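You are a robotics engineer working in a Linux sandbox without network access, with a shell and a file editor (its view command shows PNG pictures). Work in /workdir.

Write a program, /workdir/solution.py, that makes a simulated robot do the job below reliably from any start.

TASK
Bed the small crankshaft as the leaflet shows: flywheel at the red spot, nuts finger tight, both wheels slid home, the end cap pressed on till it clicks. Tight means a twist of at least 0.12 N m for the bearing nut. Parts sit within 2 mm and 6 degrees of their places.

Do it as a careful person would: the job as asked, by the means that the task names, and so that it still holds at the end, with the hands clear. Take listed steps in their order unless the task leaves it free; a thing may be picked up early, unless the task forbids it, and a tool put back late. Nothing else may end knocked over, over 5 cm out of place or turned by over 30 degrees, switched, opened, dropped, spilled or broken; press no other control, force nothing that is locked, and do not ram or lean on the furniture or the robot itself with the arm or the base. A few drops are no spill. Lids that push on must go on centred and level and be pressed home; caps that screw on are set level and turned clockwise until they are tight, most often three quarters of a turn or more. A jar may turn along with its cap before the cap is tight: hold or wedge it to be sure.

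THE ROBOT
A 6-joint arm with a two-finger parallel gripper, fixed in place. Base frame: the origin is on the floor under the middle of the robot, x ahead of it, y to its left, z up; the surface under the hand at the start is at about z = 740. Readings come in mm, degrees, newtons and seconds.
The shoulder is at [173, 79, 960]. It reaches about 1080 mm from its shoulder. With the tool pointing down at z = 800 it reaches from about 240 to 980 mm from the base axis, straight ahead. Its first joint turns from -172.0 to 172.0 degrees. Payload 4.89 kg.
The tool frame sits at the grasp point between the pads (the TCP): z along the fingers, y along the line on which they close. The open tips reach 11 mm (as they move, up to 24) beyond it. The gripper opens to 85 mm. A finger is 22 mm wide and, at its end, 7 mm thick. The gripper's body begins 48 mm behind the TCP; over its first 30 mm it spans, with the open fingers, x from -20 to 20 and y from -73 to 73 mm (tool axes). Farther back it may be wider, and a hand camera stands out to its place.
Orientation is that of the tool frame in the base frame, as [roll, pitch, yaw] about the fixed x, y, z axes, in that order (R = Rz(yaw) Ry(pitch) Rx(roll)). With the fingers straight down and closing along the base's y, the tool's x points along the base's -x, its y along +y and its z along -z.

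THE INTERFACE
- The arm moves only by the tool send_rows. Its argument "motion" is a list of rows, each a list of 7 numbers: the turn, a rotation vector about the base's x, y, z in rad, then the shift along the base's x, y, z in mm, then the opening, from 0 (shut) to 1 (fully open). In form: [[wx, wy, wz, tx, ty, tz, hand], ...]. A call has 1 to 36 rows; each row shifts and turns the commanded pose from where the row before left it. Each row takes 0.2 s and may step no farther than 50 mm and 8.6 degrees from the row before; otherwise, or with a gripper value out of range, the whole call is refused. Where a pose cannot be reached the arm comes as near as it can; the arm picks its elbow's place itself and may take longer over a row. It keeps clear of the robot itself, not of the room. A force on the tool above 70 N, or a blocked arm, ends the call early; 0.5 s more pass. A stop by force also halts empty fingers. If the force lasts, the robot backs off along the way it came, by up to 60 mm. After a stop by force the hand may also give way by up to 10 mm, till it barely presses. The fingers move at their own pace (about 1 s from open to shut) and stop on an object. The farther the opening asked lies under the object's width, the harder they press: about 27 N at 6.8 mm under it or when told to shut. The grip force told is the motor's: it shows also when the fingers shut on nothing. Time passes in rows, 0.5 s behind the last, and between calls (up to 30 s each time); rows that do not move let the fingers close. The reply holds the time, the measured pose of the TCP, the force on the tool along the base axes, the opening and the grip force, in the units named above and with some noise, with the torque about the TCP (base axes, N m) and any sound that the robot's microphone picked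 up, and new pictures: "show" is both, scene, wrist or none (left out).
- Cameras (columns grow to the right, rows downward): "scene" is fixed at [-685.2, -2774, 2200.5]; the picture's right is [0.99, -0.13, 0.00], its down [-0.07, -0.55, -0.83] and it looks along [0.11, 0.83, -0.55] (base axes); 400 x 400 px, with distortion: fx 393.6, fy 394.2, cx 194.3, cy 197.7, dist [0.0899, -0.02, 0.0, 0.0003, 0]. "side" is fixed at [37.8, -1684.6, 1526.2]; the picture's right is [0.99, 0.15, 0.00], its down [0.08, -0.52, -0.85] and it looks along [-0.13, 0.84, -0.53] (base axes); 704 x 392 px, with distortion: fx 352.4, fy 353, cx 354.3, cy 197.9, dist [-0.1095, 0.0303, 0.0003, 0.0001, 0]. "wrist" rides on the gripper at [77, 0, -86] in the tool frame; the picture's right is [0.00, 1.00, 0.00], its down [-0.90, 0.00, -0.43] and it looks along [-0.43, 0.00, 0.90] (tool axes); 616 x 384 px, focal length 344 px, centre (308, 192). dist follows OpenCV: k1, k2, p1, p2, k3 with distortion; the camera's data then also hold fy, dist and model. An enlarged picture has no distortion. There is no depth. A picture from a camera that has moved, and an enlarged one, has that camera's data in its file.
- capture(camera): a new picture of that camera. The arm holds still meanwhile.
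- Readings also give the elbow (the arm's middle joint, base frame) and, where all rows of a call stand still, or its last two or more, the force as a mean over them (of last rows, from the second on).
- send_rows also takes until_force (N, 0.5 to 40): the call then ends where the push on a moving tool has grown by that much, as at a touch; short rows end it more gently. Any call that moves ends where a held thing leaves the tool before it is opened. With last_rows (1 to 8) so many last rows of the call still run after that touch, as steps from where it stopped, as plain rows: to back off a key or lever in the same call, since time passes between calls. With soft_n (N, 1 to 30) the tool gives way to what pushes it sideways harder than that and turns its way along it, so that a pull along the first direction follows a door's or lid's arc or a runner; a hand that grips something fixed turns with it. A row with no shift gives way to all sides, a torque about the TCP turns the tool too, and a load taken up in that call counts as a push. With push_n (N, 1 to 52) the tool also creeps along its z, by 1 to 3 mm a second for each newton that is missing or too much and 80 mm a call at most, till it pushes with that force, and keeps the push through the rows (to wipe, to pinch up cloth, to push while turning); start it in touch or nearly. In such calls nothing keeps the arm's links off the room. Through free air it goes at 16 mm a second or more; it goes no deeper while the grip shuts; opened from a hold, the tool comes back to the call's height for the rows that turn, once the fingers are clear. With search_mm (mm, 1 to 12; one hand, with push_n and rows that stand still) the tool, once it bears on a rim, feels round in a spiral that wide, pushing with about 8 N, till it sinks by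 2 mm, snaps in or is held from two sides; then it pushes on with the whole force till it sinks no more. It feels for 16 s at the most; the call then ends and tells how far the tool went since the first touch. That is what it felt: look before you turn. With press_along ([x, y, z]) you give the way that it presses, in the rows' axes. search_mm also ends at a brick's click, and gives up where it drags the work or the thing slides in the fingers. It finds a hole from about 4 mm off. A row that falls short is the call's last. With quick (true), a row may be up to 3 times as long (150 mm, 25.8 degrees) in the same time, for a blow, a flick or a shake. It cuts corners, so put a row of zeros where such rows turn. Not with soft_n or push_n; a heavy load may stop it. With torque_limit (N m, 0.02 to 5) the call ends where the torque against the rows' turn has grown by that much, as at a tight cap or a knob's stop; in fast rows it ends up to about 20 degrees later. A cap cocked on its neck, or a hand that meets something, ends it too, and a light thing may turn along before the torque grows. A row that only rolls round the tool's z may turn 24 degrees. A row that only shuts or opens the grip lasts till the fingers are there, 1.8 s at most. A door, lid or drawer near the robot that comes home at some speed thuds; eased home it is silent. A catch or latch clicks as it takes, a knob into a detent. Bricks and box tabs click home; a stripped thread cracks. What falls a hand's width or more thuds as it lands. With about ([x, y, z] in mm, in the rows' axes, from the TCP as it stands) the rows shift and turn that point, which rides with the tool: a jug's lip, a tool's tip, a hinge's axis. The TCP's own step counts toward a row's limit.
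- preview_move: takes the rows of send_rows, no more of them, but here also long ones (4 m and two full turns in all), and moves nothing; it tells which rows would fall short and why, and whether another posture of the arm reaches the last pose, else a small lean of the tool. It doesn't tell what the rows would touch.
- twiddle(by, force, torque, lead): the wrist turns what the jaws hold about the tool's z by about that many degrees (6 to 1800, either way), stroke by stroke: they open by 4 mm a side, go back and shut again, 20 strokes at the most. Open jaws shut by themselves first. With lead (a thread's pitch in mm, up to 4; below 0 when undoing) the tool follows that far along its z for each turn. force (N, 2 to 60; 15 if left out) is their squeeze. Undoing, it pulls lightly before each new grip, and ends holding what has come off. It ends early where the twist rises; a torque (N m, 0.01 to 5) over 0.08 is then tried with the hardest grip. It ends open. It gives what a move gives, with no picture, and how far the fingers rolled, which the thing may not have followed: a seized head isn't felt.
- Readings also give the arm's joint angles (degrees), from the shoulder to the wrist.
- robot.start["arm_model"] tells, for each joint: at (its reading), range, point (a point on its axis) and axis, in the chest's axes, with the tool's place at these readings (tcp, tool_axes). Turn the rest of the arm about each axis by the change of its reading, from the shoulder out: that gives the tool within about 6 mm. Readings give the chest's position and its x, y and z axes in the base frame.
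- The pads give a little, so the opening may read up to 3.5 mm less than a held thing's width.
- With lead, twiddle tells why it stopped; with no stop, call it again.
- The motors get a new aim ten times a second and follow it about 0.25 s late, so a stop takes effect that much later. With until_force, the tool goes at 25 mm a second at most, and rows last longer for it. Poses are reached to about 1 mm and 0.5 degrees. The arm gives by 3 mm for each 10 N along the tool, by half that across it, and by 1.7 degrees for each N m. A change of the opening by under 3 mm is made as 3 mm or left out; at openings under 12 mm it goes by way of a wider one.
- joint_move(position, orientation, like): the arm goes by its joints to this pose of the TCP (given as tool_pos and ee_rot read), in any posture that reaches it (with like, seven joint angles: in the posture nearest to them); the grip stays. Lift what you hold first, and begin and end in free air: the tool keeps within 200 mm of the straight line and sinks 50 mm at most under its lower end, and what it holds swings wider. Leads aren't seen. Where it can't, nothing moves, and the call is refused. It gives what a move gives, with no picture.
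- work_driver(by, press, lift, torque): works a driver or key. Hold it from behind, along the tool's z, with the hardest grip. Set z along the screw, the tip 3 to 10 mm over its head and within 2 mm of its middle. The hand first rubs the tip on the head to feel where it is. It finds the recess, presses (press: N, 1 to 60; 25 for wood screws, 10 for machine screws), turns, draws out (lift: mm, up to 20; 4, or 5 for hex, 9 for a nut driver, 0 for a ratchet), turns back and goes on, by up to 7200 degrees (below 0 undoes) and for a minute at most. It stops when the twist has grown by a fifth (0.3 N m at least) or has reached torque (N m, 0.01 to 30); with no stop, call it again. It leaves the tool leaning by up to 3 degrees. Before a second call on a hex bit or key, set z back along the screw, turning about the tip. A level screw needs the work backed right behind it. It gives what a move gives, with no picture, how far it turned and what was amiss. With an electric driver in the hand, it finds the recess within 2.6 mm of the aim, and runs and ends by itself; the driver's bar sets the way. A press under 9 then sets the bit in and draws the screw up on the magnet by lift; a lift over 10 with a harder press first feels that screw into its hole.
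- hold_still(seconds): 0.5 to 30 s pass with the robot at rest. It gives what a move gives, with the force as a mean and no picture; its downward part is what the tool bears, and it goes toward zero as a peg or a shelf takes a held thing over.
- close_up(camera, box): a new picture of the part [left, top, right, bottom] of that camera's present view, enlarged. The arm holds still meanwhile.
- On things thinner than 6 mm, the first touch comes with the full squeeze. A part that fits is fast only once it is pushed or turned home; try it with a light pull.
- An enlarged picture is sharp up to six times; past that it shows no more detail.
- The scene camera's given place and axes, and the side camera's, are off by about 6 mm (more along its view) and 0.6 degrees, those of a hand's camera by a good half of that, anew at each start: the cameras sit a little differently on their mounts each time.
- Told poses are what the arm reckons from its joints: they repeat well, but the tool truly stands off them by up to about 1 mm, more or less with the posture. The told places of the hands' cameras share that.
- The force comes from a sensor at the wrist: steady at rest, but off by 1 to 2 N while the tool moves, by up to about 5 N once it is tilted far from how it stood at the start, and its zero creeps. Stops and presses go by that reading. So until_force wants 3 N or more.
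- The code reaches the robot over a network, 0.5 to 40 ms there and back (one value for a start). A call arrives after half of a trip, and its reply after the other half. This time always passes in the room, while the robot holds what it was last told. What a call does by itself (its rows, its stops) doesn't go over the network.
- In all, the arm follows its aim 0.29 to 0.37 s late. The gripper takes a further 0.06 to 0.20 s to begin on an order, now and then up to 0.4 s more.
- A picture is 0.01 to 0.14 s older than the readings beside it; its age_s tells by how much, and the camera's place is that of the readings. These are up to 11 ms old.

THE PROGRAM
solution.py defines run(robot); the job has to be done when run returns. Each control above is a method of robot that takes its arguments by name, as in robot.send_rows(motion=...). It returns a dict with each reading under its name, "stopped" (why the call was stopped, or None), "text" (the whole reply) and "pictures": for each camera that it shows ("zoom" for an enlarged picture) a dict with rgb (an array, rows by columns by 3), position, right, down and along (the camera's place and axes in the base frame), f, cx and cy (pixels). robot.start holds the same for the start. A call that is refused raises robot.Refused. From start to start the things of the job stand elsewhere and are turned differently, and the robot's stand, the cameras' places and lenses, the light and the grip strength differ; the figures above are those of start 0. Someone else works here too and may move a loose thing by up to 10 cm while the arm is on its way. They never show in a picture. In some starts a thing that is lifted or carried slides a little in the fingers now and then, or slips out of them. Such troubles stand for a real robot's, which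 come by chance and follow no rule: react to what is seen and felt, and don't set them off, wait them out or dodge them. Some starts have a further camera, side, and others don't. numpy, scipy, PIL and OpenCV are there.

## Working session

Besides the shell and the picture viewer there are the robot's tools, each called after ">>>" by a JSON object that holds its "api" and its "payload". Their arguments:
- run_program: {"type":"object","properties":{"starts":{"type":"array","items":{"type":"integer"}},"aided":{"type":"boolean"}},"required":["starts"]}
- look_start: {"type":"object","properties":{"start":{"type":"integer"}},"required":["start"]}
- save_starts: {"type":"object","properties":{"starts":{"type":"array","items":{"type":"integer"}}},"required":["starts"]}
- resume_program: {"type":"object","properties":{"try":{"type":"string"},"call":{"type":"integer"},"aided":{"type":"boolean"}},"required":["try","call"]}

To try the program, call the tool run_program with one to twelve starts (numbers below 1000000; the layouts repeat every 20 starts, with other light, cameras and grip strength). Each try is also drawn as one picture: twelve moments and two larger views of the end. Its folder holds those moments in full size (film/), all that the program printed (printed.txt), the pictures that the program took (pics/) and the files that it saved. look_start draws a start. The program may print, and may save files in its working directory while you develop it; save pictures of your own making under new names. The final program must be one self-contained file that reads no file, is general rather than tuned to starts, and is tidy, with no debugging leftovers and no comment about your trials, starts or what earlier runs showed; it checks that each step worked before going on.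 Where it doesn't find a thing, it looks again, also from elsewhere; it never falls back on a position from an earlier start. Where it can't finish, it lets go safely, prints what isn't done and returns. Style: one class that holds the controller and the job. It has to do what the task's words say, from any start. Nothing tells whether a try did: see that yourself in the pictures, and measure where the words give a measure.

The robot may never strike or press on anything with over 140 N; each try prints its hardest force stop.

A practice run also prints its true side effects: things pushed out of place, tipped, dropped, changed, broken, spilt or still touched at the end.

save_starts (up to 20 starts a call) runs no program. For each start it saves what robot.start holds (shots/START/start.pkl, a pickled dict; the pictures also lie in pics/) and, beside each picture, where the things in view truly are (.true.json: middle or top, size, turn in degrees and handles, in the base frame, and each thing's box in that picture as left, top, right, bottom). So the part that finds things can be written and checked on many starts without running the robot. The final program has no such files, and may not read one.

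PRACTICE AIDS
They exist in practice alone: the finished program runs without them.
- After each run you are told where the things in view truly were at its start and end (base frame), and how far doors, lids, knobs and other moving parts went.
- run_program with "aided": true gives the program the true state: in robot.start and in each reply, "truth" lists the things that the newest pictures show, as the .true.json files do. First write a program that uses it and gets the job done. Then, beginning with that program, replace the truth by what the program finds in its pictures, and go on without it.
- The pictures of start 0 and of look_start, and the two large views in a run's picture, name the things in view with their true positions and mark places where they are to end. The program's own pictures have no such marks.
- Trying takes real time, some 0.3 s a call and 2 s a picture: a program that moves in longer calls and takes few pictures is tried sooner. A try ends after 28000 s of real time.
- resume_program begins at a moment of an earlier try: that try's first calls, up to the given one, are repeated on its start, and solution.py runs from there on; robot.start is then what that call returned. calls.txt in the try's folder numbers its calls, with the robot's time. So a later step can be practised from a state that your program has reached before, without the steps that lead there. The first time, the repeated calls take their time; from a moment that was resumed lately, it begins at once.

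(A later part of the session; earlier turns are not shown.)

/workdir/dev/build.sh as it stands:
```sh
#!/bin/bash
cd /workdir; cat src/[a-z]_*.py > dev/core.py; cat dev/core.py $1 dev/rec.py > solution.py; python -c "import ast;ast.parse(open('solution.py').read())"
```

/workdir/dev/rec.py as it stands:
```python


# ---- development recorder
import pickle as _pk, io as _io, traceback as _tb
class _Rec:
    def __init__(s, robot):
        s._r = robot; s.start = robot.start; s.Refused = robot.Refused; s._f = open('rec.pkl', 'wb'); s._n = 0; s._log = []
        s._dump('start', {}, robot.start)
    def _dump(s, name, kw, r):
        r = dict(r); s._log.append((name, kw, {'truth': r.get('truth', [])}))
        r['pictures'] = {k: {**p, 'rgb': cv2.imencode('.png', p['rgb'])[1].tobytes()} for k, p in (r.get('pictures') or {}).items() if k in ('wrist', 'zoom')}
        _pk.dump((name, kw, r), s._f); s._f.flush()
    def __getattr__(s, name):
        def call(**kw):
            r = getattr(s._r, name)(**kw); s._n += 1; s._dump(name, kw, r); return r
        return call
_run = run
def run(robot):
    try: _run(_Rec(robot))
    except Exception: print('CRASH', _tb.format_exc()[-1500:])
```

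>>> {"api": "run_program", "payload": {"starts": [140,141,142,143,146,147,148,150,151,156,165,164]}}

```text
start 140: the program ran to its end; ended at 1366 s after 464 calls; force stops 0; side effects: none; picture: runs/031_start140/film.png
truly, at the start (base frame, mm): small crankshaft middle [680.0, -143.0, 774.0], turned -180.0 degrees; half bearing middle [684.0, 275.0, 749.0], turned -148.0 degrees; half bearing middle [585.0, 41.0, 749.0], turned -106.0 degrees; bearing keep middle [732.0, -7.0, 745.0], turned -84.0 degrees; wick oiler middle [539.0, 69.0, 754.0], turned 166.0 degrees; half bearing middle [449.0, -39.0, 749.0], turned 35.0 degrees; half bearing middle [471.0, 158.0, 749.0], turned -65.0 degrees; bearing keep middle [321.0, 37.0, 745.0], turned 30.0 degrees; wick oiler middle [745.0, 154.0, 754.0], turned -22.0 degrees; flywheel middle [565.0, -364.0, 801.0], turned 90.0 degrees; road pinion middle [690.0, 185.0, 784.0], turned -90.0 degrees; bearing nut middle [767.0, -126.0, 745.0], turned -13.0 degrees; bearing nut middle [671.0, -274.0, 745.0], turned 97.0 degrees; bearing nut middle [758.0, -204.0, 745.0], turned -59.0 degrees; bearing nut middle [751.0, -322.0, 745.0], turned -142.0 degrees; end cap middle [695.0, -352.0, 784.0], turned 90.0 degrees
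truly, at the end (base frame, mm): small crankshaft middle [558.0, -144.0, 805.0], turned 180.0 degrees; half bearing middle [560.0, -89.0, 806.0], turned -90.0 degrees; half bearing middle [560.0, -190.0, 824.0], turned -90.0 degrees; bearing keep middle [560.0, -189.0, 838.0], turned 0.0 degrees; wick oiler middle [560.0, -189.0, 848.0], turned 151.0 degrees; half bearing middle [560.0, -190.0, 806.0], turned 90.0 degrees; half bearing middle [560.0, -89.0, 824.0], turned -90.0 degrees; bearing keep middle [560.0, -90.0, 838.0], turned 0.0 degrees; wick oiler middle [560.0, -90.0, 848.0], turned -51.0 degrees; flywheel middle [560.0, -220.0, 814.0], turned 179.0 degrees; road pinion middle [560.0, -61.0, 814.0], turned -180.0 degrees; bearing nut middle [587.0, -190.0, 848.0], turned -14.0 degrees; bearing nut middle [587.0, -90.0, 848.0], turned 114.0 degrees; bearing nut middle [533.0, -190.0, 848.0], turned -65.0 degrees; bearing nut middle [533.0, -90.0, 848.0], turned 166.0 degrees; leaflet middle [899.0, -140.0, 873.0], turned -90.0 degrees
The crankshaft is bedded, with all parts on.
drops 0 moved 1 plans 17 offerF 0 slideF 0

start 141: the program ran to its end; ended at 1358 s after 465 calls; force stops 0; side effects: none; picture: runs/031_start141/film.png
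truly, at the start (base frame, mm): small crankshaft middle [780.0, -143.0, 774.0], turned 180.0 degrees; half bearing middle [850.0, 232.0, 749.0], turned -126.0 degrees; half bearing middle [698.0, 44.0, 749.0], turned -99.0 degrees; bearing keep middle [844.0, 26.0, 745.0], turned 65.0 degrees; wick oiler middle [726.0, -90.0, 754.0], turned -21.0 degrees; half bearing middle [791.0, 252.0, 749.0], turned -85.0 degrees; half bearing middle [559.0, 148.0, 749.0], turned -72.0 degrees; bearing keep middle [873.0, 129.0, 745.0], turned -28.0 degrees; flywheel middle [665.0, -364.0, 801.0], turned 90.0 degrees; road pinion middle [790.0, 185.0, 784.0], turned -90.0 degrees; bearing nut middle [752.0, 71.0, 745.0], turned 150.0 degrees; bearing nut middle [758.0, -319.0, 745.0], turned -62.0 degrees; end cap middle [795.0, -352.0, 784.0], turned 90.0 degrees; double gear middle [640.0, -665.0, 755.0], turned -90.0 degrees
truly, at the end (base frame, mm): small crankshaft middle [658.0, -144.0, 805.0], turned 180.0 degrees; half bearing middle [660.0, -190.0, 806.0], turned -90.0 degrees; half bearing middle [660.0, -190.0, 824.0], turned -90.0 degrees; bearing keep middle [660.0, -90.0, 838.0], turned 0.0 degrees; wick oiler middle [660.0, -90.0, 848.0], turned -35.0 degrees; half bearing middle [660.0, -90.0, 806.0], turned -90.0 degrees; half bearing middle [660.0, -90.0, 824.0], turned -90.0 degrees; bearing keep middle [660.0, -190.0, 838.0], turned 0.0 degrees; wick oiler middle [660.0, -190.0, 848.0], turned 98.0 degrees; flywheel middle [660.0, -221.0, 814.0], turned 161.0 degrees; road pinion middle [660.0, -61.0, 814.0], turned -167.0 degrees; bearing nut middle [687.0, -90.0, 848.0], turned 112.0 degrees; bearing nut middle [633.0, -190.0, 848.0], turned 52.0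 degrees; bearing nut middle [687.0, -190.0, 848.0], turned 44.0 degrees; bearing nut middle [633.0, -90.0, 848.0], turned -75.0 degrees; end cap middle [660.0, -244.0, 814.0], turned 177.0 degrees
The crankshaft is bedded, with all parts on.
drops 0 moved 0 plans 17 offerF 0 slideF 0

start 142: the program ran to its end; ended at 1373 s after 471 calls; force stops 0; side effects: none; picture: runs/031_start142/film.png
truly, at the start (base frame, mm): 
truly, at the end (base frame, mm): small crankshaft middle [567.0, 293.0, 805.0], turned -135.0 degrees; half bearing middle [530.0, 333.0, 806.0], turned -45.0 degrees; half bearing middle [601.0, 261.0, 824.0], turned -45.0 degrees; bearing keep middle [530.0, 333.0, 838.0], turned -135.0 degrees; wick oiler middle [601.0, 262.0, 848.0], turned -18.0 degrees; half bearing middle [601.0, 261.0, 806.0], turned -45.0 degrees; half bearing middle [530.0, 332.0, 824.0], turned -45.0 degrees; bearing keep middle [601.0, 261.0, 838.0], turned -135.0 degrees; wick oiler middle [530.0, 333.0, 848.0], turned -151.0 degrees; flywheel middle [623.0, 240.0, 814.0], turned 106.0 degrees; road pinion middle [510.0, 353.0, 814.0], turned 40.0 degrees; bearing nut middle [549.0, 351.0, 848.0], turned 96.0 degrees; bearing nut middle [620.0, 281.0, 848.0], turned 149.0 degrees; bearing nut middle [582.0, 243.0, 848.0], turned 36.0 degrees; bearing nut middle [511.0, 313.0, 848.0], turned 143.0 degrees; end cap middle [639.0, 224.0, 814.0], turned 46.0 degrees
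The crankshaft is bedded, with all parts on.
drops 1 moved 0 plans 17 offerF 1 slideF 0

start 143: the program ran to its end; ended at 1343 s after 467 calls; force stops 0; side effects: none; picture: runs/031_start143/film.png
truly, at the start (base frame, mm): 
truly, at the end (base frame, mm): small crankshaft middle [638.0, 222.0, 805.0], turned -135.0 degrees; half bearing middle [672.0, 191.0, 806.0], turned 135.0 degrees; half bearing middle [601.0, 262.0, 824.0], turned -45.0 degrees; bearing keep middle [671.0, 191.0, 838.0], turned -135.0 degrees; wick oiler middle [601.0, 262.0, 848.0], turned -135.0 degrees; half bearing middle [601.0, 262.0, 806.0], turned -45.0 degrees; half bearing middle [672.0, 191.0, 824.0], turned -45.0 degrees; bearing keep middle [601.0, 262.0, 838.0], turned -135.0 degrees; wick oiler middle [671.0, 191.0, 848.0], turned -178.0 degrees; flywheel middle [694.0, 170.0, 814.0], turned 108.0 degrees; road pinion middle [581.0, 282.0, 814.0], turned -135.0 degrees; bearing nut middle [582.0, 243.0, 848.0], turned 74.0 degrees; bearing nut middle [620.0, 281.0, 848.0], turned -81.0 degrees; bearing nut middle [653.0, 172.0, 848.0], turned 159.0 degrees; bearing nut middle [691.0, 210.0, 848.0], turned -90.0 degrees; end cap middle [710.0, 153.0, 814.0], turned -156.0 degrees
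The crankshaft is bedded, with all parts on.
drops 1 moved 0 plans 17 offerF 0 slideF 0

start 146: the program ran to its end; ended at 1457 s after 496 calls; force stops 0; side effects: none; picture: runs/031_start146/film.png
truly, at the start (base frame, mm): 
truly, at the end (base frame, mm): small crankshaft middle [558.0, -144.0, 805.0], turned 180.0 degrees; half bearing middle [560.0, -190.0, 806.0], turned -90.0 degrees; half bearing middle [560.0, -89.0, 824.0], turned -90.0 degrees; bearing keep middle [560.0, -189.0, 838.0], turned 0.0 degrees; wick oiler middle [560.0, -89.0, 848.0], turned 52.0 degrees; half bearing middle [560.0, -89.0, 806.0], turned 90.0 degrees; half bearing middle [560.0, -190.0, 824.0], turned -90.0 degrees; bearing keep middle [560.0, -89.0, 838.0], turned 0.0 degrees; wick oiler middle [560.0, -190.0, 848.0], turned -65.0 degrees; flywheel middle [560.0, -220.0, 814.0], turned 75.0 degrees; road pinion middle [560.0, -61.0, 814.0], turned -25.0 degrees; bearing nut middle [587.0, -190.0, 848.0], turned 164.0 degrees; bearing nut middle [587.0, -90.0, 848.0], turned -68.0 degrees; bearing nut middle [533.0, -90.0, 848.0], turned -76.0 degrees; bearing nut middle [533.0, -190.0, 848.0], turned -128.0 degrees; leaflet middle [895.0, -239.0, 873.0], turned -93.0 degrees
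The crankshaft is bedded, with all parts on.
drops 1 moved 0 plans 19 offerF 1 slideF 0

start 147: the program ran to its end; ended at 1382 s after 459 calls; force stops 0; side effects: none; picture: runs/031_start147/film.png
truly, at the start (base frame, mm): small crankshaft middle [780.0, -193.0, 774.0], turned -180.0 degrees; half bearing middle [967.0, 104.0, 749.0], turned -147.0 degrees; half bearing middle [619.0, -25.0, 749.0], turned -60.0 degrees; bearing keep middle [778.0, 62.0, 745.0], turned 46.0 degrees; half bearing middle [400.0, 30.0, 749.0], turned 122.0 degrees; half bearing middle [635.0, 73.0, 749.0], turned -123.0 degrees; bearing keep middle [713.0, 213.0, 745.0], turned -87.0 degrees; wick oiler middle [661.0, 21.0, 754.0], turned 74.0 degrees; flywheel middle [665.0, -414.0, 801.0], turned 90.0 degrees; road pinion middle [790.0, 135.0, 784.0], turned -90.0 degrees; bearing nut middle [815.0, -8.0, 745.0], turned 140.0 degrees; bearing nut middle [834.0, -186.0, 745.0], turned -53.0 degrees; end cap middle [795.0, -402.0, 784.0], turned 90.0 degrees
truly, at the end (base frame, mm): small crankshaft middle [658.0, -194.0, 805.0], turned 180.0 degrees; half bearing middle [660.0, -139.0, 806.0], turned -90.0 degrees; half bearing middle [660.0, -240.0, 824.0], turned -90.0 degrees; bearing keep middle [660.0, -140.0, 838.0], turned 0.0 degrees; wick oiler middle [660.0, -140.0, 848.0], turned -63.0 degrees; half bearing middle [660.0, -240.0, 806.0], turned 90.0 degrees; half bearing middle [660.0, -139.0, 824.0], turned -90.0 degrees; bearing keep middle [660.0, -240.0, 838.0], turned 180.0 degrees; wick oiler middle [659.0, -240.0, 848.0], turned 59.0 degrees; flywheel middle [660.0, -270.0, 814.0], turned 65.0 degrees; road pinion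 middle [660.0, -111.0, 814.0], turned -172.0 degrees; bearing nut middle [687.0, -140.0, 848.0], turned 116.0 degrees; bearing nut middle [633.0, -240.0, 848.0], turned -64.0 degrees; bearing nut middle [687.0, -240.0, 848.0], turned -133.0 degrees; bearing nut middle [633.0, -140.0, 848.0], turned -12.0 degrees; end cap middle [660.0, -293.0, 814.0], turned 2.0 degrees
The crankshaft is bedded, with all parts on.
drops 0 moved 0 plans 17 offerF 0 slideF 0

start 148: the program ran to its end; ended at 1831 s after 612 calls; force stops 0; side effects: none; picture: runs/031_start148/film.png
truly, at the start (base frame, mm): 
truly, at the end (base frame, mm): small crankshaft middle [608.0, -144.0, 805.0], turned 180.0 degrees; half bearing middle [610.0, -190.0, 806.0], turned 90.0 degrees; half bearing middle [610.0, -190.0, 824.0], turned -90.0 degrees; bearing keep middle [610.0, -190.0, 838.0], turned 0.0 degrees; wick oiler middle [610.0, -90.0, 848.0], turned -61.0 degrees; half bearing middle [610.0, -89.0, 806.0], turned -90.0 degrees; half bearing middle [610.0, -89.0, 824.0], turned -90.0 degrees; bearing keep middle [610.0, -90.0, 838.0], turned 0.0 degrees; wick oiler middle [610.0, -190.0, 848.0], turned 155.0 degrees; flywheel middle [610.0, -220.0, 814.0], turned 63.0 degrees; road pinion middle [610.0, -61.0, 814.0], turned -179.0 degrees; bearing nut middle [583.0, -90.0, 848.0], turned 104.0 degrees; bearing nut middle [637.0, -90.0, 848.0], turned 52.0 degrees; bearing nut middle [583.0, -190.0, 848.0], turned -68.0 degrees; bearing nut middle [637.0, -190.0, 848.0], turned 105.0 degrees; end cap middle [610.0, -243.0, 814.0], turned 4.0 degrees
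The crankshaft is bedded, with all parts on.
drops 3 moved 0 plans 21 offerF 1 slideF 3

start 150: the program ran to its end; ended at 1389 s after 490 calls; force stops 0; side effects: none; picture: runs/031_start150/film.png
truly, at the start (base frame, mm): 
truly, at the end (base frame, mm): small crankshaft middle [497.0, 364.0, 805.0], turned -135.0 degrees; half bearing middle [531.0, 332.0, 806.0], turned 135.0 degrees; half bearing middle [530.0, 332.0, 824.0], turned -45.0 degrees; bearing keep middle [531.0, 333.0, 838.0], turned -135.0 degrees; wick oiler middle [530.0, 333.0, 848.0], turned -60.0 degrees; half bearing middle [459.0, 403.0, 806.0], turned 135.0 degrees; half bearing middle [459.0, 403.0, 824.0], turned -45.0 degrees; bearing keep middle [460.0, 403.0, 838.0], turned -135.0 degrees; wick oiler middle [459.0, 403.0, 848.0], turned 112.0 degrees; flywheel middle [552.0, 311.0, 814.0], turned -164.0 degrees; road pinion middle [439.0, 424.0, 814.0], turned -135.0 degrees; bearing nut middle [511.0, 313.0, 848.0], turned 39.0 degrees; bearing nut middle [479.0, 422.0, 848.0], turned -142.0 degrees; bearing nut middle [441.0, 384.0, 848.0], turned -90.0 degrees; bearing nut middle [549.0, 351.0, 848.0], turned 150.0 degrees; end cap middle [568.0, 295.0, 814.0], turned 46.0 degrees
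The crankshaft is bedded, with all parts on.
drops 1 moved 1 plans 18 offerF 0 slideF 0

start 151: the program ran to its end; ended at 1565 s after 510 calls; force stops 0; side effects: none; picture: runs/031_start151/film.png
truly, at the start (base frame, mm): small crankshaft middle [730.0, 7.0, 774.0], turned -180.0 degrees; half bearing middle [800.0, 235.0, 749.0], turned -171.0 degrees; half bearing middle [637.0, 172.0, 749.0], turned -65.0 degrees; bearing keep middle [703.0, 357.0, 745.0], turned 177.0 degrees; wick oiler middle [696.0, 250.0, 754.0], turned -87.0 degrees; half bearing middle [581.0, 263.0, 749.0], turned 127.0 degrees; half bearing middle [522.0, 209.0, 749.0], turned -90.0 degrees; bearing keep middle [458.0, 385.0, 745.0], turned -174.0 degrees; wick oiler middle [676.0, 216.0, 754.0], turned -8.0 degrees; flywheel middle [615.0, -214.0, 801.0], turned 90.0 degrees; road pinion middle [740.0, 335.0, 784.0], turned -90.0 degrees; bearing nut middle [713.0, 186.0, 745.0], turned -45.0 degrees; bearing nut middle [815.0, 139.0, 745.0], turned -112.0 degrees; bearing nut middle [736.0, -154.0, 745.0], turned -137.0 degrees; bearing nut middle [721.0, -220.0, 745.0], turned 85.0 degrees; end cap middle [745.0, -202.0, 784.0], turned 90.0 degrees
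truly, at the end (base frame, mm): small crankshaft middle [608.0, 6.0, 805.0], turned 180.0 degrees; half bearing middle [610.0, 61.0, 806.0], turned 90.0 degrees; half bearing middle [610.0, 61.0, 824.0], turned -90.0 degrees; bearing keep middle [610.0, 60.0, 838.0], turned -180.0 degrees; wick oiler middle [610.0, 60.0, 848.0], turned -117.0 degrees; half bearing middle [610.0, -40.0, 806.0], turned 90.0 degrees; half bearing middle [610.0, -40.0, 824.0], turned -90.0 degrees; bearing keep middle [610.0, -40.0, 838.0], turned 180.0 degrees; wick oiler middle [610.0, -40.0, 848.0], turned -23.0 degrees; flywheel middle [610.0, -70.0, 814.0], turned 69.0 degrees; road pinion middle [610.0, 89.0, 814.0], turned -172.0 degrees; bearing nut middle [583.0, -40.0, 848.0], turned -70.0 degrees; bearing nut middle [637.0, 60.0, 848.0], turned -129.0 degrees; bearing nut middle [637.0, -40.0, 848.0], turned -77.0 degrees; bearing nut middle [583.0, 60.0, 848.0], turned 42.0 degrees; leaflet middle [949.0, 10.0, 873.0], turned -90.0 degrees
The crankshaft is bedded, with all parts on.
drops 2 moved 0 plans 20 offerF 1 slideF 0

start 156: the program ran to its end; ended at 1355 s after 470 calls; force stops 0; side effects: none; picture: runs/031_start156/film.png
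truly, at the start (base frame, mm): small crankshaft middle [730.0, 7.0, 774.0], turned -180.0 degrees; half bearing middle [684.0, -43.0, 749.0], turned 177.0 degrees; half bearing middle [655.0, 182.0, 749.0], turned -115.0 degrees; bearing keep middle [804.0, 364.0, 745.0], turned 79.0 degrees; wick oiler middle [752.0, 279.0, 754.0], turned 125.0 degrees; half bearing middle [612.0, 416.0, 749.0], turned 65.0 degrees; half bearing middle [714.0, 229.0, 749.0], turned -113.0 degrees; bearing keep middle [705.0, 358.0, 745.0], turned 84.0 degrees; wick oiler middle [533.0, 265.0, 754.0], turned -112.0 degrees; flywheel middle [615.0, -214.0, 801.0], turned 90.0 degrees; road pinion middle [740.0, 335.0, 784.0], turned -90.0 degrees; bearing nut middle [802.0, 114.0, 745.0], turned 10.0 degrees; bearing nut middle [793.0, 16.0, 745.0], turned -99.0 degrees; bearing nut middle [796.0, -46.0, 745.0], turned -87.0 degrees; end cap middle [745.0, -202.0, 784.0], turned 90.0 degrees
truly, at the end (base frame, mm): small crankshaft middle [608.0, 6.0, 805.0], turned 180.0 degrees; half bearing middle [610.0, 61.0, 806.0], turned -90.0 degrees; half bearing middle [610.0, -40.0, 824.0], turned -90.0 degrees; bearing keep middle [610.0, -40.0, 838.0], turned 0.0 degrees; wick oiler middle [610.0, 61.0, 848.0], turned 19.0 degrees; half bearing middle [610.0, -40.0, 806.0], turned 90.0 degrees; half bearing middle [610.0, 61.0, 824.0], turned -90.0 degrees; bearing keep middle [610.0, 60.0, 838.0], turned 0.0 degrees; wick oiler middle [610.0, -40.0, 848.0], turned -141.0 degrees; flywheel middle [610.0, -70.0, 814.0], turned 58.0 degrees; road pinion middle [610.0, 89.0, 814.0], turned -178.0 degrees; bearing nut middle [637.0, -40.0, 848.0], turned -15.0 degrees; bearing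 nut middle [583.0, -40.0, 848.0], turned -127.0 degrees; bearing nut middle [637.0, 60.0, 848.0], turned -127.0 degrees; bearing nut middle [583.0, 60.0, 848.0], turned 45.0 degrees; end cap middle [610.0, -93.0, 814.0], turned 155.0 degrees
The crankshaft is bedded, with all parts on.
drops 0 moved 0 plans 17 offerF 0 slideF 0

start 165: the program ran to its end; ended at 1329 s after 456 calls; force stops 0; side effects: none; picture: runs/031_start165/film.png
truly, at the start (base frame, mm): 
truly, at the end (base frame, mm): small crankshaft middle [658.0, -94.0, 805.0], turned 180.0 degrees; half bearing middle [660.0, -39.0, 806.0], turned 90.0 degrees; half bearing middle [660.0, -140.0, 824.0], turned -90.0 degrees; bearing keep middle [660.0, -40.0, 838.0], turned 0.0 degrees; wick oiler middle [660.0, -40.0, 848.0], turned 18.0 degrees; half bearing middle [660.0, -140.0, 806.0], turned 90.0 degrees; half bearing middle [660.0, -39.0, 824.0], turned -90.0 degrees; bearing keep middle [660.0, -140.0, 838.0], turned -180.0 degrees; wick oiler middle [660.0, -139.0, 848.0], turned -149.0 degrees; flywheel middle [660.0, -170.0, 814.0], turned 3.0 degrees; road pinion middle [660.0, -11.0, 814.0], turned -164.0 degrees; bearing nut middle [687.0, -40.0, 848.0], turned -129.0 degrees; bearing nut middle [687.0, -140.0, 848.0], turned -76.0 degrees; bearing nut middle [633.0, -140.0, 848.0], turned 112.0 degrees; bearing nut middle [633.0, -40.0, 848.0], turned 43.0 degrees; end cap middle [660.0, -193.0, 814.0], turned 3.0 degrees
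The crankshaft is bedded, with all parts on.
drops 0 moved 0 plans 16 offerF 0 slideF 0

start 164: the program ran to its end; ended at 1561 s after 533 calls; force stops 0; side effects: none; picture: runs/031_start164/film.png
truly, at the start (base frame, mm): small crankshaft middle [730.0, -93.0, 774.0], turned 180.0 degrees; half bearing middle [811.0, 229.0, 749.0], turned -79.0 degrees; half bearing middle [633.0, 76.0, 749.0], turned -66.0 degrees; bearing keep middle [439.0, 108.0, 745.0], turned -173.0 degrees; wick oiler middle [569.0, 82.0, 754.0], turned 171.0 degrees; half bearing middle [690.0, 223.0, 749.0], turned -171.0 degrees; wick oiler middle [497.0, -32.0, 754.0], turned 112.0 degrees; flywheel middle [615.0, -314.0, 801.0], turned 90.0 degrees; bearing nut middle [710.0, -275.0, 745.0], turned 168.0 degrees; bearing nut middle [786.0, -230.0, 745.0], turned 107.0 degrees; end cap middle [745.0, -302.0, 784.0], turned 90.0 degrees
truly, at the end (base frame, mm): small crankshaft middle [608.0, -94.0, 805.0], turned 180.0 degrees; half bearing middle [610.0, -140.0, 806.0], turned -90.0 degrees; half bearing middle [610.0, -140.0, 824.0], turned -90.0 degrees; bearing keep middle [610.0, -140.0, 838.0], turned 180.0 degrees; wick oiler middle [610.0, -40.0, 848.0], turned 156.0 degrees; half bearing middle [610.0, -40.0, 806.0], turned -90.0 degrees; half bearing middle [610.0, -40.0, 824.0], turned -90.0 degrees; bearing keep middle [610.0, -40.0, 838.0], turned 0.0 degrees; wick oiler middle [609.0, -140.0, 848.0], turned 97.0 degrees; flywheel middle [610.0, -170.0, 814.0], turned 70.0 degrees; road pinion middle [610.0, -11.0, 814.0], turned -147.0 degrees; bearing nut middle [583.0, -140.0, 848.0], turned 54.0 degrees; bearing nut middle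 [637.0, -40.0, 848.0], turned 174.0 degrees; bearing nut middle [583.0, -40.0, 848.0], turned -34.0 degrees; bearing nut middle [637.0, -140.0, 848.0], turned 46.0 degrees; end cap middle [610.0, -194.0, 814.0], turned 13.0 degrees
The crankshaft is bedded, with all parts on.
drops 2 moved 0 plans 20 offerF 1 slideF 0
```

```bash
cd /workdir; grep -v ' SH ' runs/031_start148/log.txt | grep -B5 -A3 'slide_on False\|DROP' | cut -c1-175 | head -80; sed -i 's/02\[7-9\]/031/' dev/t51.py; python dev/t51.py; grep -h "press_cap" runs/031_*/log.txt | cut -c1-100
```

```text
[281] inspect short -0.7 [27.0, 50.0, 107.8, 49.5, -0.8, -0.4]
[281] tighten 0.0   [-4.0, 31.2, 209.7]
[281] == plan nut ([213.4, 235.9, 5.6, 9.8, -0.0, -0.0], 'cost 0.1', 'in_hand', [0.0, -0.0, 20.5, 150.0, 0.0, 180.0], 29)  
[285] still_there True [0.3, -0.0, 0.1, 0.2, -0.0, -0.0]
[289] take None   [213.8, 235.8, 81.1]
[291] !! lose nut [ 60.  -0. 162.] DROP
[292] offer False
[300] map_parts [('nut', [88.3, -33.1, 5.6, 8.6, -0.0, -0.0])]
[300] search_space []
--
[347] still_there True [0.1, 0.4, 0.0, 0.2, -0.0, 0.0]
[351] take None   [88.4, -32.5, 88.4]
[355] see_held [ 0.   0.  -0.6] [ 0.  -0.1  0. ] w 16.8
[356] base_in_view [0.1, 0.1, 0.3, 0.0]
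[356] offer [-26.8, 50.0, 142.9, 150.0, -0.2, 180.0]
[361] !! lose nut [-27.  50. 147.] DROP
[362] slide_on False off [0.2 0.  7. ] F [-0.  0. -1.] calls 6 stopped in row 2: the held thing left the tool; th
[368] map_parts []
[387] novelties [([-24.0, 2.0, 52.0], 1193), ([80.0, -31.0, 103.0], 11), ([82.0, 34.0, 98.0], 10), ([105.0, -3.0, 22.0], 140)]
[395] search_space []
--
[457] take None   [165.2, 158.9, 91.8]
[461] see_held [-0.2  0.1  0.2] [-0.  -0.3 -0. ] w 15.1
[462] base_in_view [-0.3, 0.1, 0.3, 0.1]
[462] play_of_keep [ 0.07 -0.23 -0.  ]
[462] offer [-0.8, -49.8, 131.7, 150.1, -0.3, -180.0]
[468] slide_on False off [ 0.3  0.3 24.9] F [-1.  0. -2.] calls 6 None
[470] see_held [ 0.3 -0.   0.3] [-0.   3.2  0. ] w 15.1
[471] base_in_view [-0.4, -0.0, 0.1, 0.1]
[471] play_of_keep [ 0.01 -0.18 -0.  ]
[471] offer [-1.8, -49.4, 131.8, 150.1, 2.9, -180.0]
[477] slide_on False off [-0.4  0.3 24.9] F [-1.  0. -1.] calls 6 None
[479] see_held [ 0.3 -0.   0.1] [-0.   2.6  0. ] w 15.1
[480] base_in_view [-0.5, -0.1, 0.3, 0.1]
[480] play_of_keep [ 0.05 -0.42 -0.  ]
--
[489] inspect short 0.2 [-0.0, -50.0, 108.2, 0.0, -1.0, -0.6]
[489] == plan oiler ([84.1, 95.9, 7.1, 87.0, -0.0, 88.0], 'cost 0.2', 'in_hand', [0.0, 0.0, 23.1, 90.0, 0.0, -92.0], 27) ASIDE 
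[493] still_there True [0.2, -0.0, 0.1, 0.0, 0.1, 0.0]
[497] take None   [84.2, 96.4, 85.1]
[499] see_held [-5.8 -0.   8.7] [ 0.  -5.9 -0. ] w 13.6
[501] !! lose oiler [-147. -132.  175.] DROP
[502] set_down None  thud [-190.4, -173.7, 215.2]
[502] put_aside None  thud [-190.4, -173.7, 215.2]
[510] map_parts [('oile', [-155.4, -158.7, 6.9, -8.0, -0.0, 88.0]), ('unkn', [-365.4, -206.0, -0.0, 0.0, -0.0, 0.0]), ('unkn', [-354.2, 87.9, -0.0, 0.0, -0.0, 0.0])]
26
[(2, 2), (3, 3), (5, 19), (6, 2)]
[ 0.42083333 -0.20416667] [0.17315496 0.17194759]
play [-0.04 -0.01] [0.33 0.19] [array([0.06, 0.42]), array([ 0.12, -0.2 ])]
biv [-0.28  0.11] [0.33 0.2 ] [array([-0.12,  0.39]), array([-0.17, -0.18])]
sh [-0.05  0.05] [0.1  0.07] [array([0.45, 0.45]), array([ 0.21, -0.22])]
031_start148 [468] False 6 [ 0.3  0.3 24.9] [ 0.07 -0.23] [-0.3  0.1] [-0.2  0.1] [150.1  -0.3] -49.8
031_start148 [477] False 6 [-0.4  0.3 24.9] [ 0.01 -0.18] [-0.4 -0. ] [ 0.3 -0. ] [150.1   2.9] -49.4
[435] press_cap None  snap [-0.0, -106.6, 91.4]
[432] press_cap None  snap [-0.1, -106.3, 90.3]
[439] press_cap None  snap [-0.0, -105.9, 91.3]
[437] press_cap None  snap [-0.2, -106.2, 91.1]
[465] press_cap None  snap [0.1, -106.3, 92.0]
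[430] press_cap None stopped in row 10: the force on the tool snap [0.7, -106.3, 92.3]
[580] press_cap None  snap [-0.5, -105.9, 91.3]
[458] press_cap None  snap [-0.2, -106.6, 90.9]
[482] press_cap None stopped in row 10: the force on the tool snap [0.1, -106.7, 91.3]
[438] press_cap None  snap [-0.1, -106.0, 91.5]
[500] press_cap None  snap [-0.4, -106.2, 91.0]
[423] press_cap None  snap [-0.1, -106.6, 91.4]
```

View /workdir/runs/031_start148/film.png

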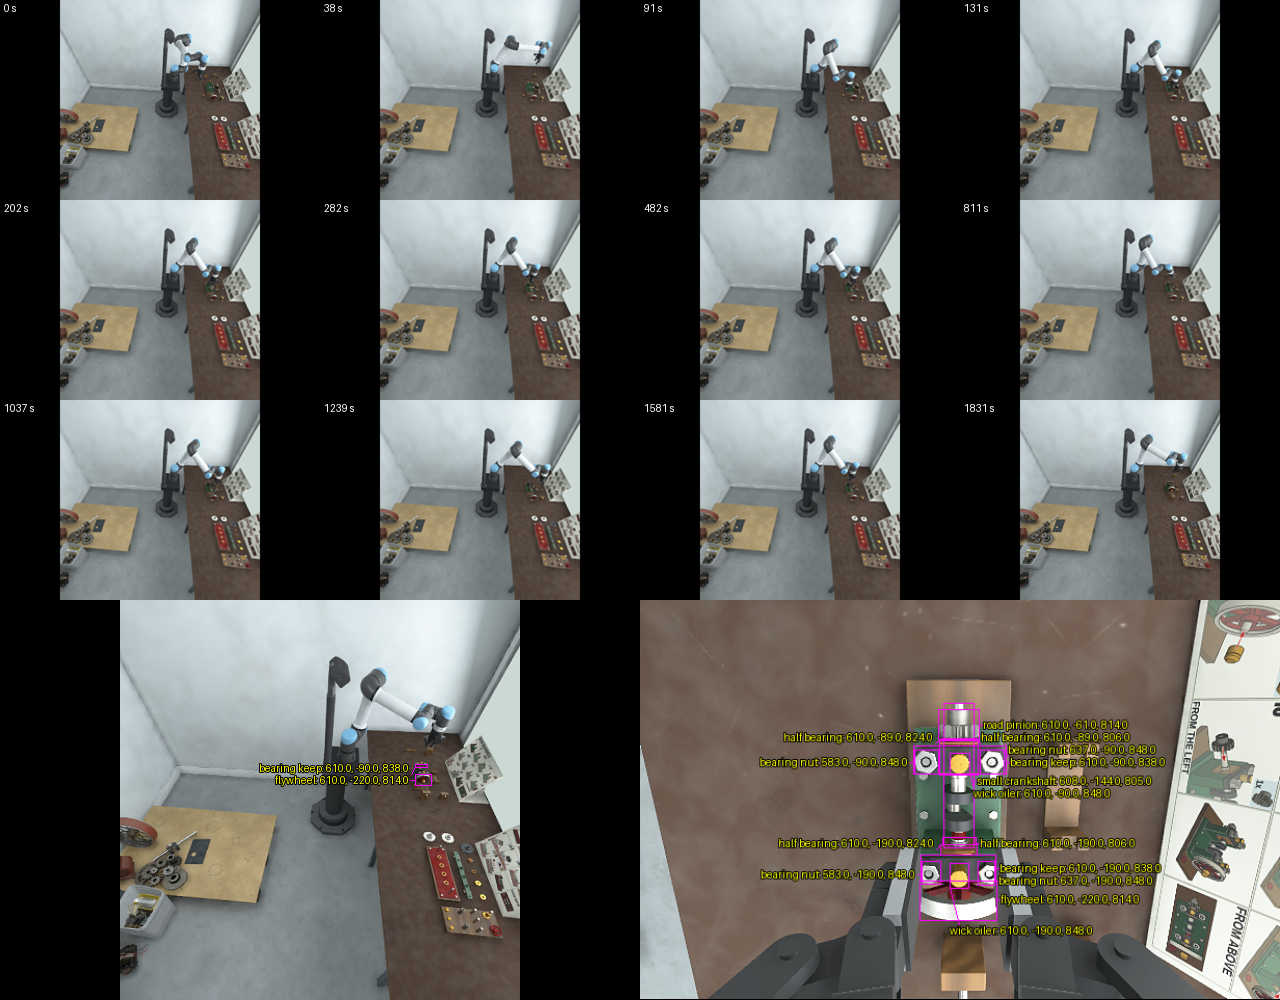

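```bash
cd /workdir; diff dev/x3.py dev/x36.py | cut -c1-260; bash dev/build.sh dev/x36.py
```

```text
54a55,83
> 
> 
> # ---- dev: drop parts on purpose during the real job
> _KINDS = {'flywheel': .8, 'end cap': .8, 'pinion': .8, 'crankshaft': .6, 'keep': .25, 'oiler': .3, 'nut': .15, 'half bearing': .15}
> def run(robot):
>     s = CrankshaftFitter(robot); rng = np.random.default_rng(int(robot.start['pictures']['wrist']['rgb'].sum()))
>     send, take, install = s.send, CrankshaftFitter.take, CrankshaftFitter.install; left = [None]; due = [False]
>     def dsend(rows, **o):
>         if s.held and left[0] is not None and not o:
>             k = left[0]; left[0] -= len(rows)
>             if k < len(rows):
>                 w = min(85, s.held.width + 14) / 85; left[0] = None; k = max(k, 0)
>                 rows = rows[:k] + [r[:6] + [w] for r in rows[k:k + 3]] + [[0.0] * 6 + [w]] * 3
>                 send(rows, **o); send([[0.0] * 6 + [0.0]]); return 'dropped'
>         elif s.held: left[0] = None
>         return send(rows, **o)
>     def dtake(s, grip):
>         if due[0]: left[0] = int(rng.integers(2, 15)); due[0] = False
>         return take(s, grip)
>     def dinstall(s, step):
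>         due[0] = rng.random() < _KINDS[step.kind]; left[0] = None
>         try: install(s, step)
>         except RuntimeError as e:
>             print('FAIL', robot._n, e); _L(s, 'FAIL', e)
>             if step.kind in ('crankshaft', 'half bearing', 'keep'): raise
>             s.set_down()
>     s.send = dsend; CrankshaftFitter.take = dtake; CrankshaftFitter.install = dinstall
>     try: s.work()
>     finally: _report(s)
```

>>> {"api": "run_program", "payload": {"starts": [152,153,154,155,157,158,159,160,161,162]}}

```text
start 152: the program ran to its end; ended at 1743 s after 647 calls; force stops 0; side effects: none; picture: runs/032_start152/film.png
truly, at the start (base frame, mm): 
truly, at the end (base frame, mm): small crankshaft middle [434.0, -497.0, 805.0], turned 135.0 degrees; half bearing middle [403.0, -531.0, 806.0], turned 45.0 degrees; half bearing middle [403.0, -530.0, 824.0], turned -135.0 degrees; bearing keep middle [403.0, -530.0, 838.0], turned -45.0 degrees; wick oiler middle [403.0, -530.0, 848.0], turned 178.0 degrees; half bearing middle [474.0, -459.0, 806.0], turned 45.0 degrees; half bearing middle [474.0, -459.0, 824.0], turned -135.0 degrees; bearing keep middle [474.0, -459.0, 838.0], turned -45.0 degrees; wick oiler middle [473.0, -459.0, 848.0], turned 121.0 degrees; flywheel middle [382.0, -552.0, 814.0], turned 39.0 degrees; road pinion middle [494.0, -439.0, 814.0], turned -45.0 degrees; bearing nut middle [493.0, -479.0, 848.0], turned -169.0 degrees; bearing nut middle [384.0, -511.0, 848.0], turned -169.0 degrees; bearing nut middle [422.0, -549.0, 848.0], turned -177.0 degrees; bearing nut middle [455.0, -441.0, 848.0], turned 123.0 degrees; end cap middle [365.0, -568.0, 814.0], turned -46.0 degrees
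The crankshaft is bedded, with all parts on.
drops 5 moved 1 plans 22 offerF 4 slideF 0

start 153: the program ran to its end; ended at 2462 s after 859 calls; force stops 0; side effects: none; picture: runs/032_start153/film.png
truly, at the start (base frame, mm): small crankshaft middle [730.0, -293.0, 774.0], turned 180.0 degrees; half bearing middle [495.0, -370.0, 749.0], turned -89.0 degrees; half bearing middle [575.0, -79.0, 749.0], turned -123.0 degrees; bearing keep middle [430.0, -274.0, 745.0], turned 152.0 degrees; half bearing middle [670.0, -107.0, 749.0], turned 109.0 degrees; half bearing middle [734.0, -48.0, 749.0], turned -61.0 degrees; bearing keep middle [756.0, 104.0, 745.0], turned 0.0 degrees; flywheel middle [615.0, -514.0, 801.0], turned 90.0 degrees; road pinion middle [740.0, 35.0, 784.0], turned -90.0 degrees; bearing nut middle [806.0, -233.0, 745.0], turned -116.0 degrees; bearing nut middle [815.0, -288.0, 745.0], turned -146.0 degrees; bearing nut middle [777.0, -459.0, 745.0], turned -135.0 degrees; end cap middle [745.0, -502.0, 784.0], turned 90.0 degrees
truly, at the end (base frame, mm): small crankshaft middle [610.0, -294.0, 805.0], turned 177.0 degrees; half bearing middle [610.0, -240.0, 806.0], turned -90.0 degrees; half bearing middle [610.0, -340.0, 824.0], turned -90.0 degrees; bearing keep middle [610.0, -340.0, 838.0], turned -180.0 degrees; wick oiler middle [609.0, -340.0, 848.0], turned 162.0 degrees; half bearing middle [610.0, -340.0, 806.0], turned 90.0 degrees; half bearing middle [610.0, -240.0, 824.0], turned -90.0 degrees; bearing keep middle [610.0, -240.0, 838.0], turned 0.0 degrees; wick oiler middle [610.0, -240.0, 848.0], turned -161.0 degrees; flywheel middle [610.0, -371.0, 814.0], turned 0.0 degrees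; road pinion middle [610.0, -211.0, 814.0], turned 0.0 degrees; bearing nut middle [583.0, -240.0, 848.0], turned -73.0 degrees; bearing nut middle [583.0, -340.0, 848.0], turned -125.0 degrees; bearing nut middle [637.0, -240.0, 848.0], turned -65.0 degrees; bearing nut middle [637.0, -340.0, 848.0], turned -13.0 degrees; end cap middle [610.0, -394.0, 815.0], turned 180.0 degrees
The crankshaft is bedded, with all parts on.
drops 7 moved 0 plans 30 offerF 5 slideF 0

start 154: the program ran to its end; ended at 2429 s after 910 calls; force stops 0; side effects: none; picture: runs/032_start154/film.png
truly, at the start (base frame, mm): 
truly, at the end (base frame, mm): small crankshaft middle [612.0, -244.0, 805.0], turned 0.0 degrees; half bearing middle [610.0, -290.0, 806.0], turned -90.0 degrees; half bearing middle [610.0, -290.0, 824.0], turned -90.0 degrees; bearing keep middle [610.0, -289.0, 838.0], turned -180.0 degrees; wick oiler middle [610.0, -290.0, 848.0], turned 143.0 degrees; half bearing middle [610.0, -189.0, 806.0], turned 90.0 degrees; half bearing middle [610.0, -189.0, 824.0], turned -90.0 degrees; bearing keep middle [610.0, -190.0, 838.0], turned 180.0 degrees; wick oiler middle [610.0, -190.0, 848.0], turned 83.0 degrees; flywheel middle [610.0, -320.0, 814.0], turned 1.0 degrees; road pinion middle [610.0, -161.0, 814.0], turned 180.0 degrees; bearing nut middle [583.0, -290.0, 848.0], turned 174.0 degrees; bearing nut middle [583.0, -190.0, 848.0], turned 77.0 degrees; bearing nut middle [637.0, -290.0, 848.0], turned -74.0 degrees; bearing nut middle [637.0, -190.0, 848.0], turned 114.0 degrees; leaflet middle [946.0, -266.0, 873.0], turned -93.0 degrees
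The crankshaft is bedded, with all parts on.
drops 8 moved 3 plans 28 offerF 6 slideF 0

start 155: the program ran to its end; ended at 1708 s after 650 calls; force stops 0; side effects: none; picture: runs/032_start155/film.png
truly, at the start (base frame, mm): 
truly, at the end (base frame, mm): small crankshaft middle [610.0, -194.0, 805.0], turned 180.0 degrees; half bearing middle [610.0, -139.0, 806.0], turned -90.0 degrees; half bearing middle [610.0, -240.0, 824.0], turned -90.0 degrees; bearing keep middle [610.0, -240.0, 838.0], turned -180.0 degrees; wick oiler middle [610.0, -140.0, 848.0], turned -61.0 degrees; half bearing middle [610.0, -240.0, 806.0], turned -90.0 degrees; half bearing middle [610.0, -139.0, 824.0], turned -90.0 degrees; bearing keep middle [610.0, -140.0, 838.0], turned 0.0 degrees; wick oiler middle [610.0, -239.0, 848.0], turned -169.0 degrees; flywheel middle [610.0, -270.0, 814.0], turned 150.0 degrees; road pinion middle [610.0, -111.0, 814.0], turned -180.0 degrees; bearing nut middle [583.0, -240.0, 848.0], turned 111.0 degrees; bearing nut middle [637.0, -140.0, 848.0], turned -129.0 degrees; bearing nut middle [637.0, -240.0, 848.0], turned -137.0 degrees; bearing nut middle [583.0, -140.0, 848.0], turned -137.0 degrees; end cap middle [611.0, -293.0, 815.0], turned 178.0 degrees
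The crankshaft is bedded, with all parts on.
drops 7 moved 0 plans 25 offerF 5 slideF 0

start 157: the program ran to its end; ended at 1885 s after 671 calls; force stops 0; side effects: none; picture: runs/032_start157/film.png
truly, at the start (base frame, mm): small crankshaft middle [680.0, -93.0, 774.0], turned 180.0 degrees; half bearing middle [424.0, -119.0, 749.0], turned 13.0 degrees; half bearing middle [484.0, 111.0, 749.0], turned -96.0 degrees; bearing keep middle [587.0, 313.0, 745.0], turned 5.0 degrees; half bearing middle [796.0, 200.0, 749.0], turned -98.0 degrees; half bearing middle [503.0, 164.0, 749.0], turned -86.0 degrees; bearing keep middle [736.0, 103.0, 745.0], turned -68.0 degrees; wick oiler middle [746.0, 177.0, 754.0], turned -52.0 degrees; flywheel middle [565.0, -314.0, 801.0], turned 90.0 degrees; road pinion middle [690.0, 235.0, 784.0], turned -90.0 degrees; bearing nut middle [737.0, 25.0, 745.0], turned -122.0 degrees; bearing nut middle [741.0, -79.0, 745.0], turned -39.0 degrees; bearing nut middle [662.0, -218.0, 745.0], turned -176.0 degrees; end cap middle [695.0, -302.0, 784.0], turned 90.0 degrees
truly, at the end (base frame, mm): small crankshaft middle [559.0, -94.0, 805.0], turned 179.0 degrees; half bearing middle [560.0, -140.0, 806.0], turned 90.0 degrees; half bearing middle [560.0, -140.0, 824.0], turned -90.0 degrees; bearing keep middle [560.0, -140.0, 838.0], turned 0.0 degrees; wick oiler middle [560.0, -140.0, 848.0], turned -12.0 degrees; half bearing middle [560.0, -40.0, 806.0], turned 90.0 degrees; half bearing middle [560.0, -40.0, 824.0], turned -90.0 degrees; bearing keep middle [560.0, -40.0, 838.0], turned 0.0 degrees; wick oiler middle [560.0, -39.0, 848.0], turned -67.0 degrees; flywheel middle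 [560.0, -171.0, 814.0], turned 77.0 degrees; road pinion middle [560.0, -11.0, 814.0], turned 0.0 degrees; bearing nut middle [587.0, -140.0, 848.0], turned -138.0 degrees; bearing nut middle [587.0, -40.0, 848.0], turned -68.0 degrees; bearing nut middle [533.0, -140.0, 848.0], turned 170.0 degrees; bearing nut middle [533.0, -40.0, 848.0], turned 104.0 degrees; end cap middle [560.0, -194.0, 815.0], turned 180.0 degrees
The crankshaft is bedded, with all parts on.
drops 4 moved 1 plans 24 offerF 3 slideF 1

start 158: the program ran to its end; ended at 2084 s after 760 calls; force stops 0; side effects: none; picture: runs/032_start158/film.png
truly, at the start (base frame, mm): 
truly, at the end (base frame, mm): small crankshaft middle [561.0, -94.0, 805.0], turned 0.0 degrees; half bearing middle [560.0, -140.0, 806.0], turned 90.0 degrees; half bearing middle [560.0, -39.0, 824.0], turned -90.0 degrees; bearing keep middle [560.0, -39.0, 838.0], turned -180.0 degrees; wick oiler middle [560.0, -140.0, 848.0], turned -52.0 degrees; half bearing middle [560.0, -39.0, 806.0], turned -90.0 degrees; half bearing middle [560.0, -140.0, 824.0], turned -90.0 degrees; bearing keep middle [560.0, -140.0, 838.0], turned -180.0 degrees; wick oiler middle [560.0, -40.0, 848.0], turned 109.0 degrees; flywheel middle [560.0, -170.0, 814.0], turned 22.0 degrees; road pinion middle [560.0, -11.0, 814.0], turned -180.0 degrees; bearing nut middle [587.0, -40.0, 848.0], turned -126.0 degrees; bearing nut middle [533.0, -140.0, 848.0], turned 53.0 degrees; bearing nut middle [533.0, -40.0, 848.0], turned -14.0 degrees; bearing nut middle [587.0, -140.0, 848.0], turned -74.0 degrees; end cap middle [560.0, -193.0, 815.0], turned 180.0 degrees
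The crankshaft is bedded, with all parts on.
drops 8 moved 2 plans 29 offerF 8 slideF 0

start 159: the program ran to its end; ended at 1549 s after 561 calls; force stops 0; side effects: none; picture: runs/032_start159/film.png
truly, at the start (base frame, mm): 
truly, at the end (base frame, mm): small crankshaft middle [658.0, -94.0, 805.0], turned 180.0 degrees; half bearing middle [660.0, -140.0, 806.0], turned -90.0 degrees; half bearing middle [660.0, -40.0, 824.0], turned -90.0 degrees; bearing keep middle [660.0, -140.0, 838.0], turned -180.0 degrees; wick oiler middle [660.0, -140.0, 848.0], turned -3.0 degrees; half bearing middle [660.0, -40.0, 806.0], turned -90.0 degrees; half bearing middle [660.0, -140.0, 824.0], turned -90.0 degrees; bearing keep middle [660.0, -40.0, 838.0], turned -180.0 degrees; wick oiler middle [660.0, -40.0, 848.0], turned -144.0 degrees; flywheel middle [660.0, -170.0, 814.0], turned 65.0 degrees; road pinion middle [660.0, -11.0, 814.0], turned 0.0 degrees; bearing nut middle [633.0, -140.0, 848.0], turned 54.0 degrees; bearing nut middle [687.0, -140.0, 848.0], turned -134.0 degrees; bearing nut middle [687.0, -40.0, 848.0], turned -6.0 degrees; bearing nut middle [633.0, -40.0, 848.0], turned -135.0 degrees; end cap middle [660.0, -194.0, 814.0], turned 0.0 degrees
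The crankshaft is bedded, with all parts on.
drops 3 moved 0 plans 22 offerF 1 slideF 1

start 160: the program ran to its end; ended at 2612 s after 988 calls; force stops 0; side effects: none; picture: runs/032_start160/film.png
truly, at the start (base frame, mm): small crankshaft middle [680.0, -143.0, 774.0], turned -180.0 degrees; half bearing middle [684.0, 275.0, 749.0], turned -148.0 degrees; half bearing middle [585.0, 41.0, 749.0], turned -106.0 degrees; bearing keep middle [732.0, -7.0, 745.0], turned -84.0 degrees; wick oiler middle [539.0, 69.0, 754.0], turned 166.0 degrees; half bearing middle [449.0, -39.0, 749.0], turned 35.0 degrees; half bearing middle [471.0, 158.0, 749.0], turned -65.0 degrees; bearing keep middle [321.0, 37.0, 745.0], turned 30.0 degrees; wick oiler middle [745.0, 154.0, 754.0], turned -22.0 degrees; flywheel middle [565.0, -364.0, 801.0], turned 90.0 degrees; road pinion middle [690.0, 185.0, 784.0], turned -90.0 degrees; bearing nut middle [767.0, -126.0, 745.0], turned -13.0 degrees; bearing nut middle [671.0, -274.0, 745.0], turned 97.0 degrees; bearing nut middle [758.0, -204.0, 745.0], turned -59.0 degrees; bearing nut middle [751.0, -322.0, 745.0], turned -142.0 degrees; end cap middle [695.0, -352.0, 784.0], turned 90.0 degrees
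truly, at the end (base frame, mm): small crankshaft middle [561.0, -144.0, 805.0], turned 1.0 degrees; half bearing middle [560.0, -89.0, 824.0], turned 90.0 degrees; half bearing middle [560.0, -89.0, 806.0], turned -90.0 degrees; bearing keep middle [560.0, -189.0, 838.0], turned 0.0 degrees; wick oiler middle [560.0, -189.0, 848.0], turned 151.0 degrees; half bearing middle [560.0, -190.0, 806.0], turned 90.0 degrees; half bearing middle [560.0, -190.0, 824.0], turned -90.0 degrees; bearing keep middle [560.0, -90.0, 838.0], turned 0.0 degrees; wick oiler middle [595.0, -57.0, 759.0], turned -118.0 degrees; flywheel middle [560.0, -220.0, 814.0], turned -1.0 degrees; road pinion middle [560.0, -61.0, 814.0], turned -180.0 degrees; bearing nut middle [587.0, -190.0, 848.0], turned -15.0 degrees; bearing nut middle [587.0, -90.0, 848.0], turned 113.0 degrees; bearing nut middle [533.0, -190.0, 848.0], turned -66.0 degrees; bearing nut middle [533.0, -90.0, 848.0], turned 165.0 degrees; end cap middle [560.0, -243.0, 815.0], turned -180.0 degrees
FAIL 714 no oiler could be found and picked up
The crankshaft is bedded, with all parts on.
drops 10 moved 4 plans 48 offerF 9 slideF 0

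start 161: the program ran to its end; ended at 2610 s after 976 calls; force stops 0; side effects: none; picture: runs/032_start161/film.png
truly, at the start (base frame, mm): small crankshaft middle [780.0, -143.0, 774.0], turned -180.0 degrees; half bearing middle [698.0, 44.0, 749.0], turned -99.0 degrees; bearing keep middle [844.0, 27.0, 745.0], turned 65.0 degrees; half bearing middle [791.0, 252.0, 749.0], turned -85.0 degrees; half bearing middle [559.0, 148.0, 749.0], turned -72.0 degrees; bearing keep middle [873.0, 129.0, 745.0], turned -27.0 degrees; wick oiler middle [552.0, 23.0, 754.0], turned 114.0 degrees; flywheel middle [665.0, -364.0, 801.0], turned 90.0 degrees; bearing nut middle [752.0, 71.0, 745.0], turned 150.0 degrees; bearing nut middle [830.0, -87.0, 745.0], turned 87.0 degrees; bearing nut middle [853.0, -151.0, 745.0], turned 52.0 degrees; bearing nut middle [758.0, -319.0, 745.0], turned -62.0 degrees; end cap middle [795.0, -352.0, 784.0], turned 90.0 degrees
truly, at the end (base frame, mm): small crankshaft middle [661.0, -144.0, 805.0], turned 1.0 degrees; half bearing middle [660.0, -190.0, 806.0], turned -90.0 degrees; half bearing middle [660.0, -190.0, 824.0], turned -90.0 degrees; bearing keep middle [660.0, -90.0, 838.0], turned 0.0 degrees; wick oiler middle [660.0, -90.0, 848.0], turned -94.0 degrees; half bearing middle [660.0, -89.0, 806.0], turned -90.0 degrees; half bearing middle [660.0, -89.0, 824.0], turned -90.0 degrees; bearing keep middle [660.0, -190.0, 838.0], turned -1.0 degrees; wick oiler middle [660.0, -190.0, 848.0], turned 98.0 degrees; flywheel middle [660.0, -220.0, 814.0], turned 173.0 degrees; road pinion middle [660.0, -61.0, 814.0], turned 0.0 degrees; bearing nut middle [687.0, -90.0, 848.0], turned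 116.0 degrees; bearing nut middle [687.0, -190.0, 848.0], turned 168.0 degrees; bearing nut middle [633.0, -190.0, 848.0], turned 55.0 degrees; bearing nut middle [633.0, -90.0, 848.0], turned -73.0 degrees; end cap middle [660.0, -243.0, 815.0], turned -180.0 degrees
The crankshaft is bedded, with all parts on.
drops 9 moved 4 plans 37 offerF 9 slideF 0

start 162: the program ran to its end; ended at 2234 s after 792 calls; force stops 0; side effects: none; picture: runs/032_start162/film.png
truly, at the start (base frame, mm): 
truly, at the end (base frame, mm): small crankshaft middle [567.0, 293.0, 805.0], turned -135.0 degrees; half bearing middle [530.0, 332.0, 806.0], turned -45.0 degrees; half bearing middle [601.0, 261.0, 824.0], turned -45.0 degrees; bearing keep middle [531.0, 332.0, 838.0], turned -135.0 degrees; wick oiler middle [601.0, 261.0, 848.0], turned -29.0 degrees; half bearing middle [601.0, 261.0, 806.0], turned -45.0 degrees; half bearing middle [530.0, 333.0, 824.0], turned -45.0 degrees; bearing keep middle [601.0, 262.0, 838.0], turned -135.0 degrees; wick oiler middle [530.0, 332.0, 848.0], turned -135.0 degrees; flywheel middle [623.0, 240.0, 814.0], turned -137.0 degrees; road pinion middle [510.0, 353.0, 814.0], turned 45.0 degrees; bearing nut middle [549.0, 351.0, 848.0], turned 100.0 degrees; bearing nut middle [582.0, 243.0, 848.0], turned -140.0 degrees; bearing nut middle [511.0, 313.0, 848.0], turned -28.0 degrees; bearing nut middle [620.0, 281.0, 848.0], turned -104.0 degrees; end cap middle [639.0, 224.0, 814.0], turned -135.0 degrees
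The crankshaft is bedded, with all parts on.
drops 8 moved 0 plans 25 offerF 6 slideF 0
```

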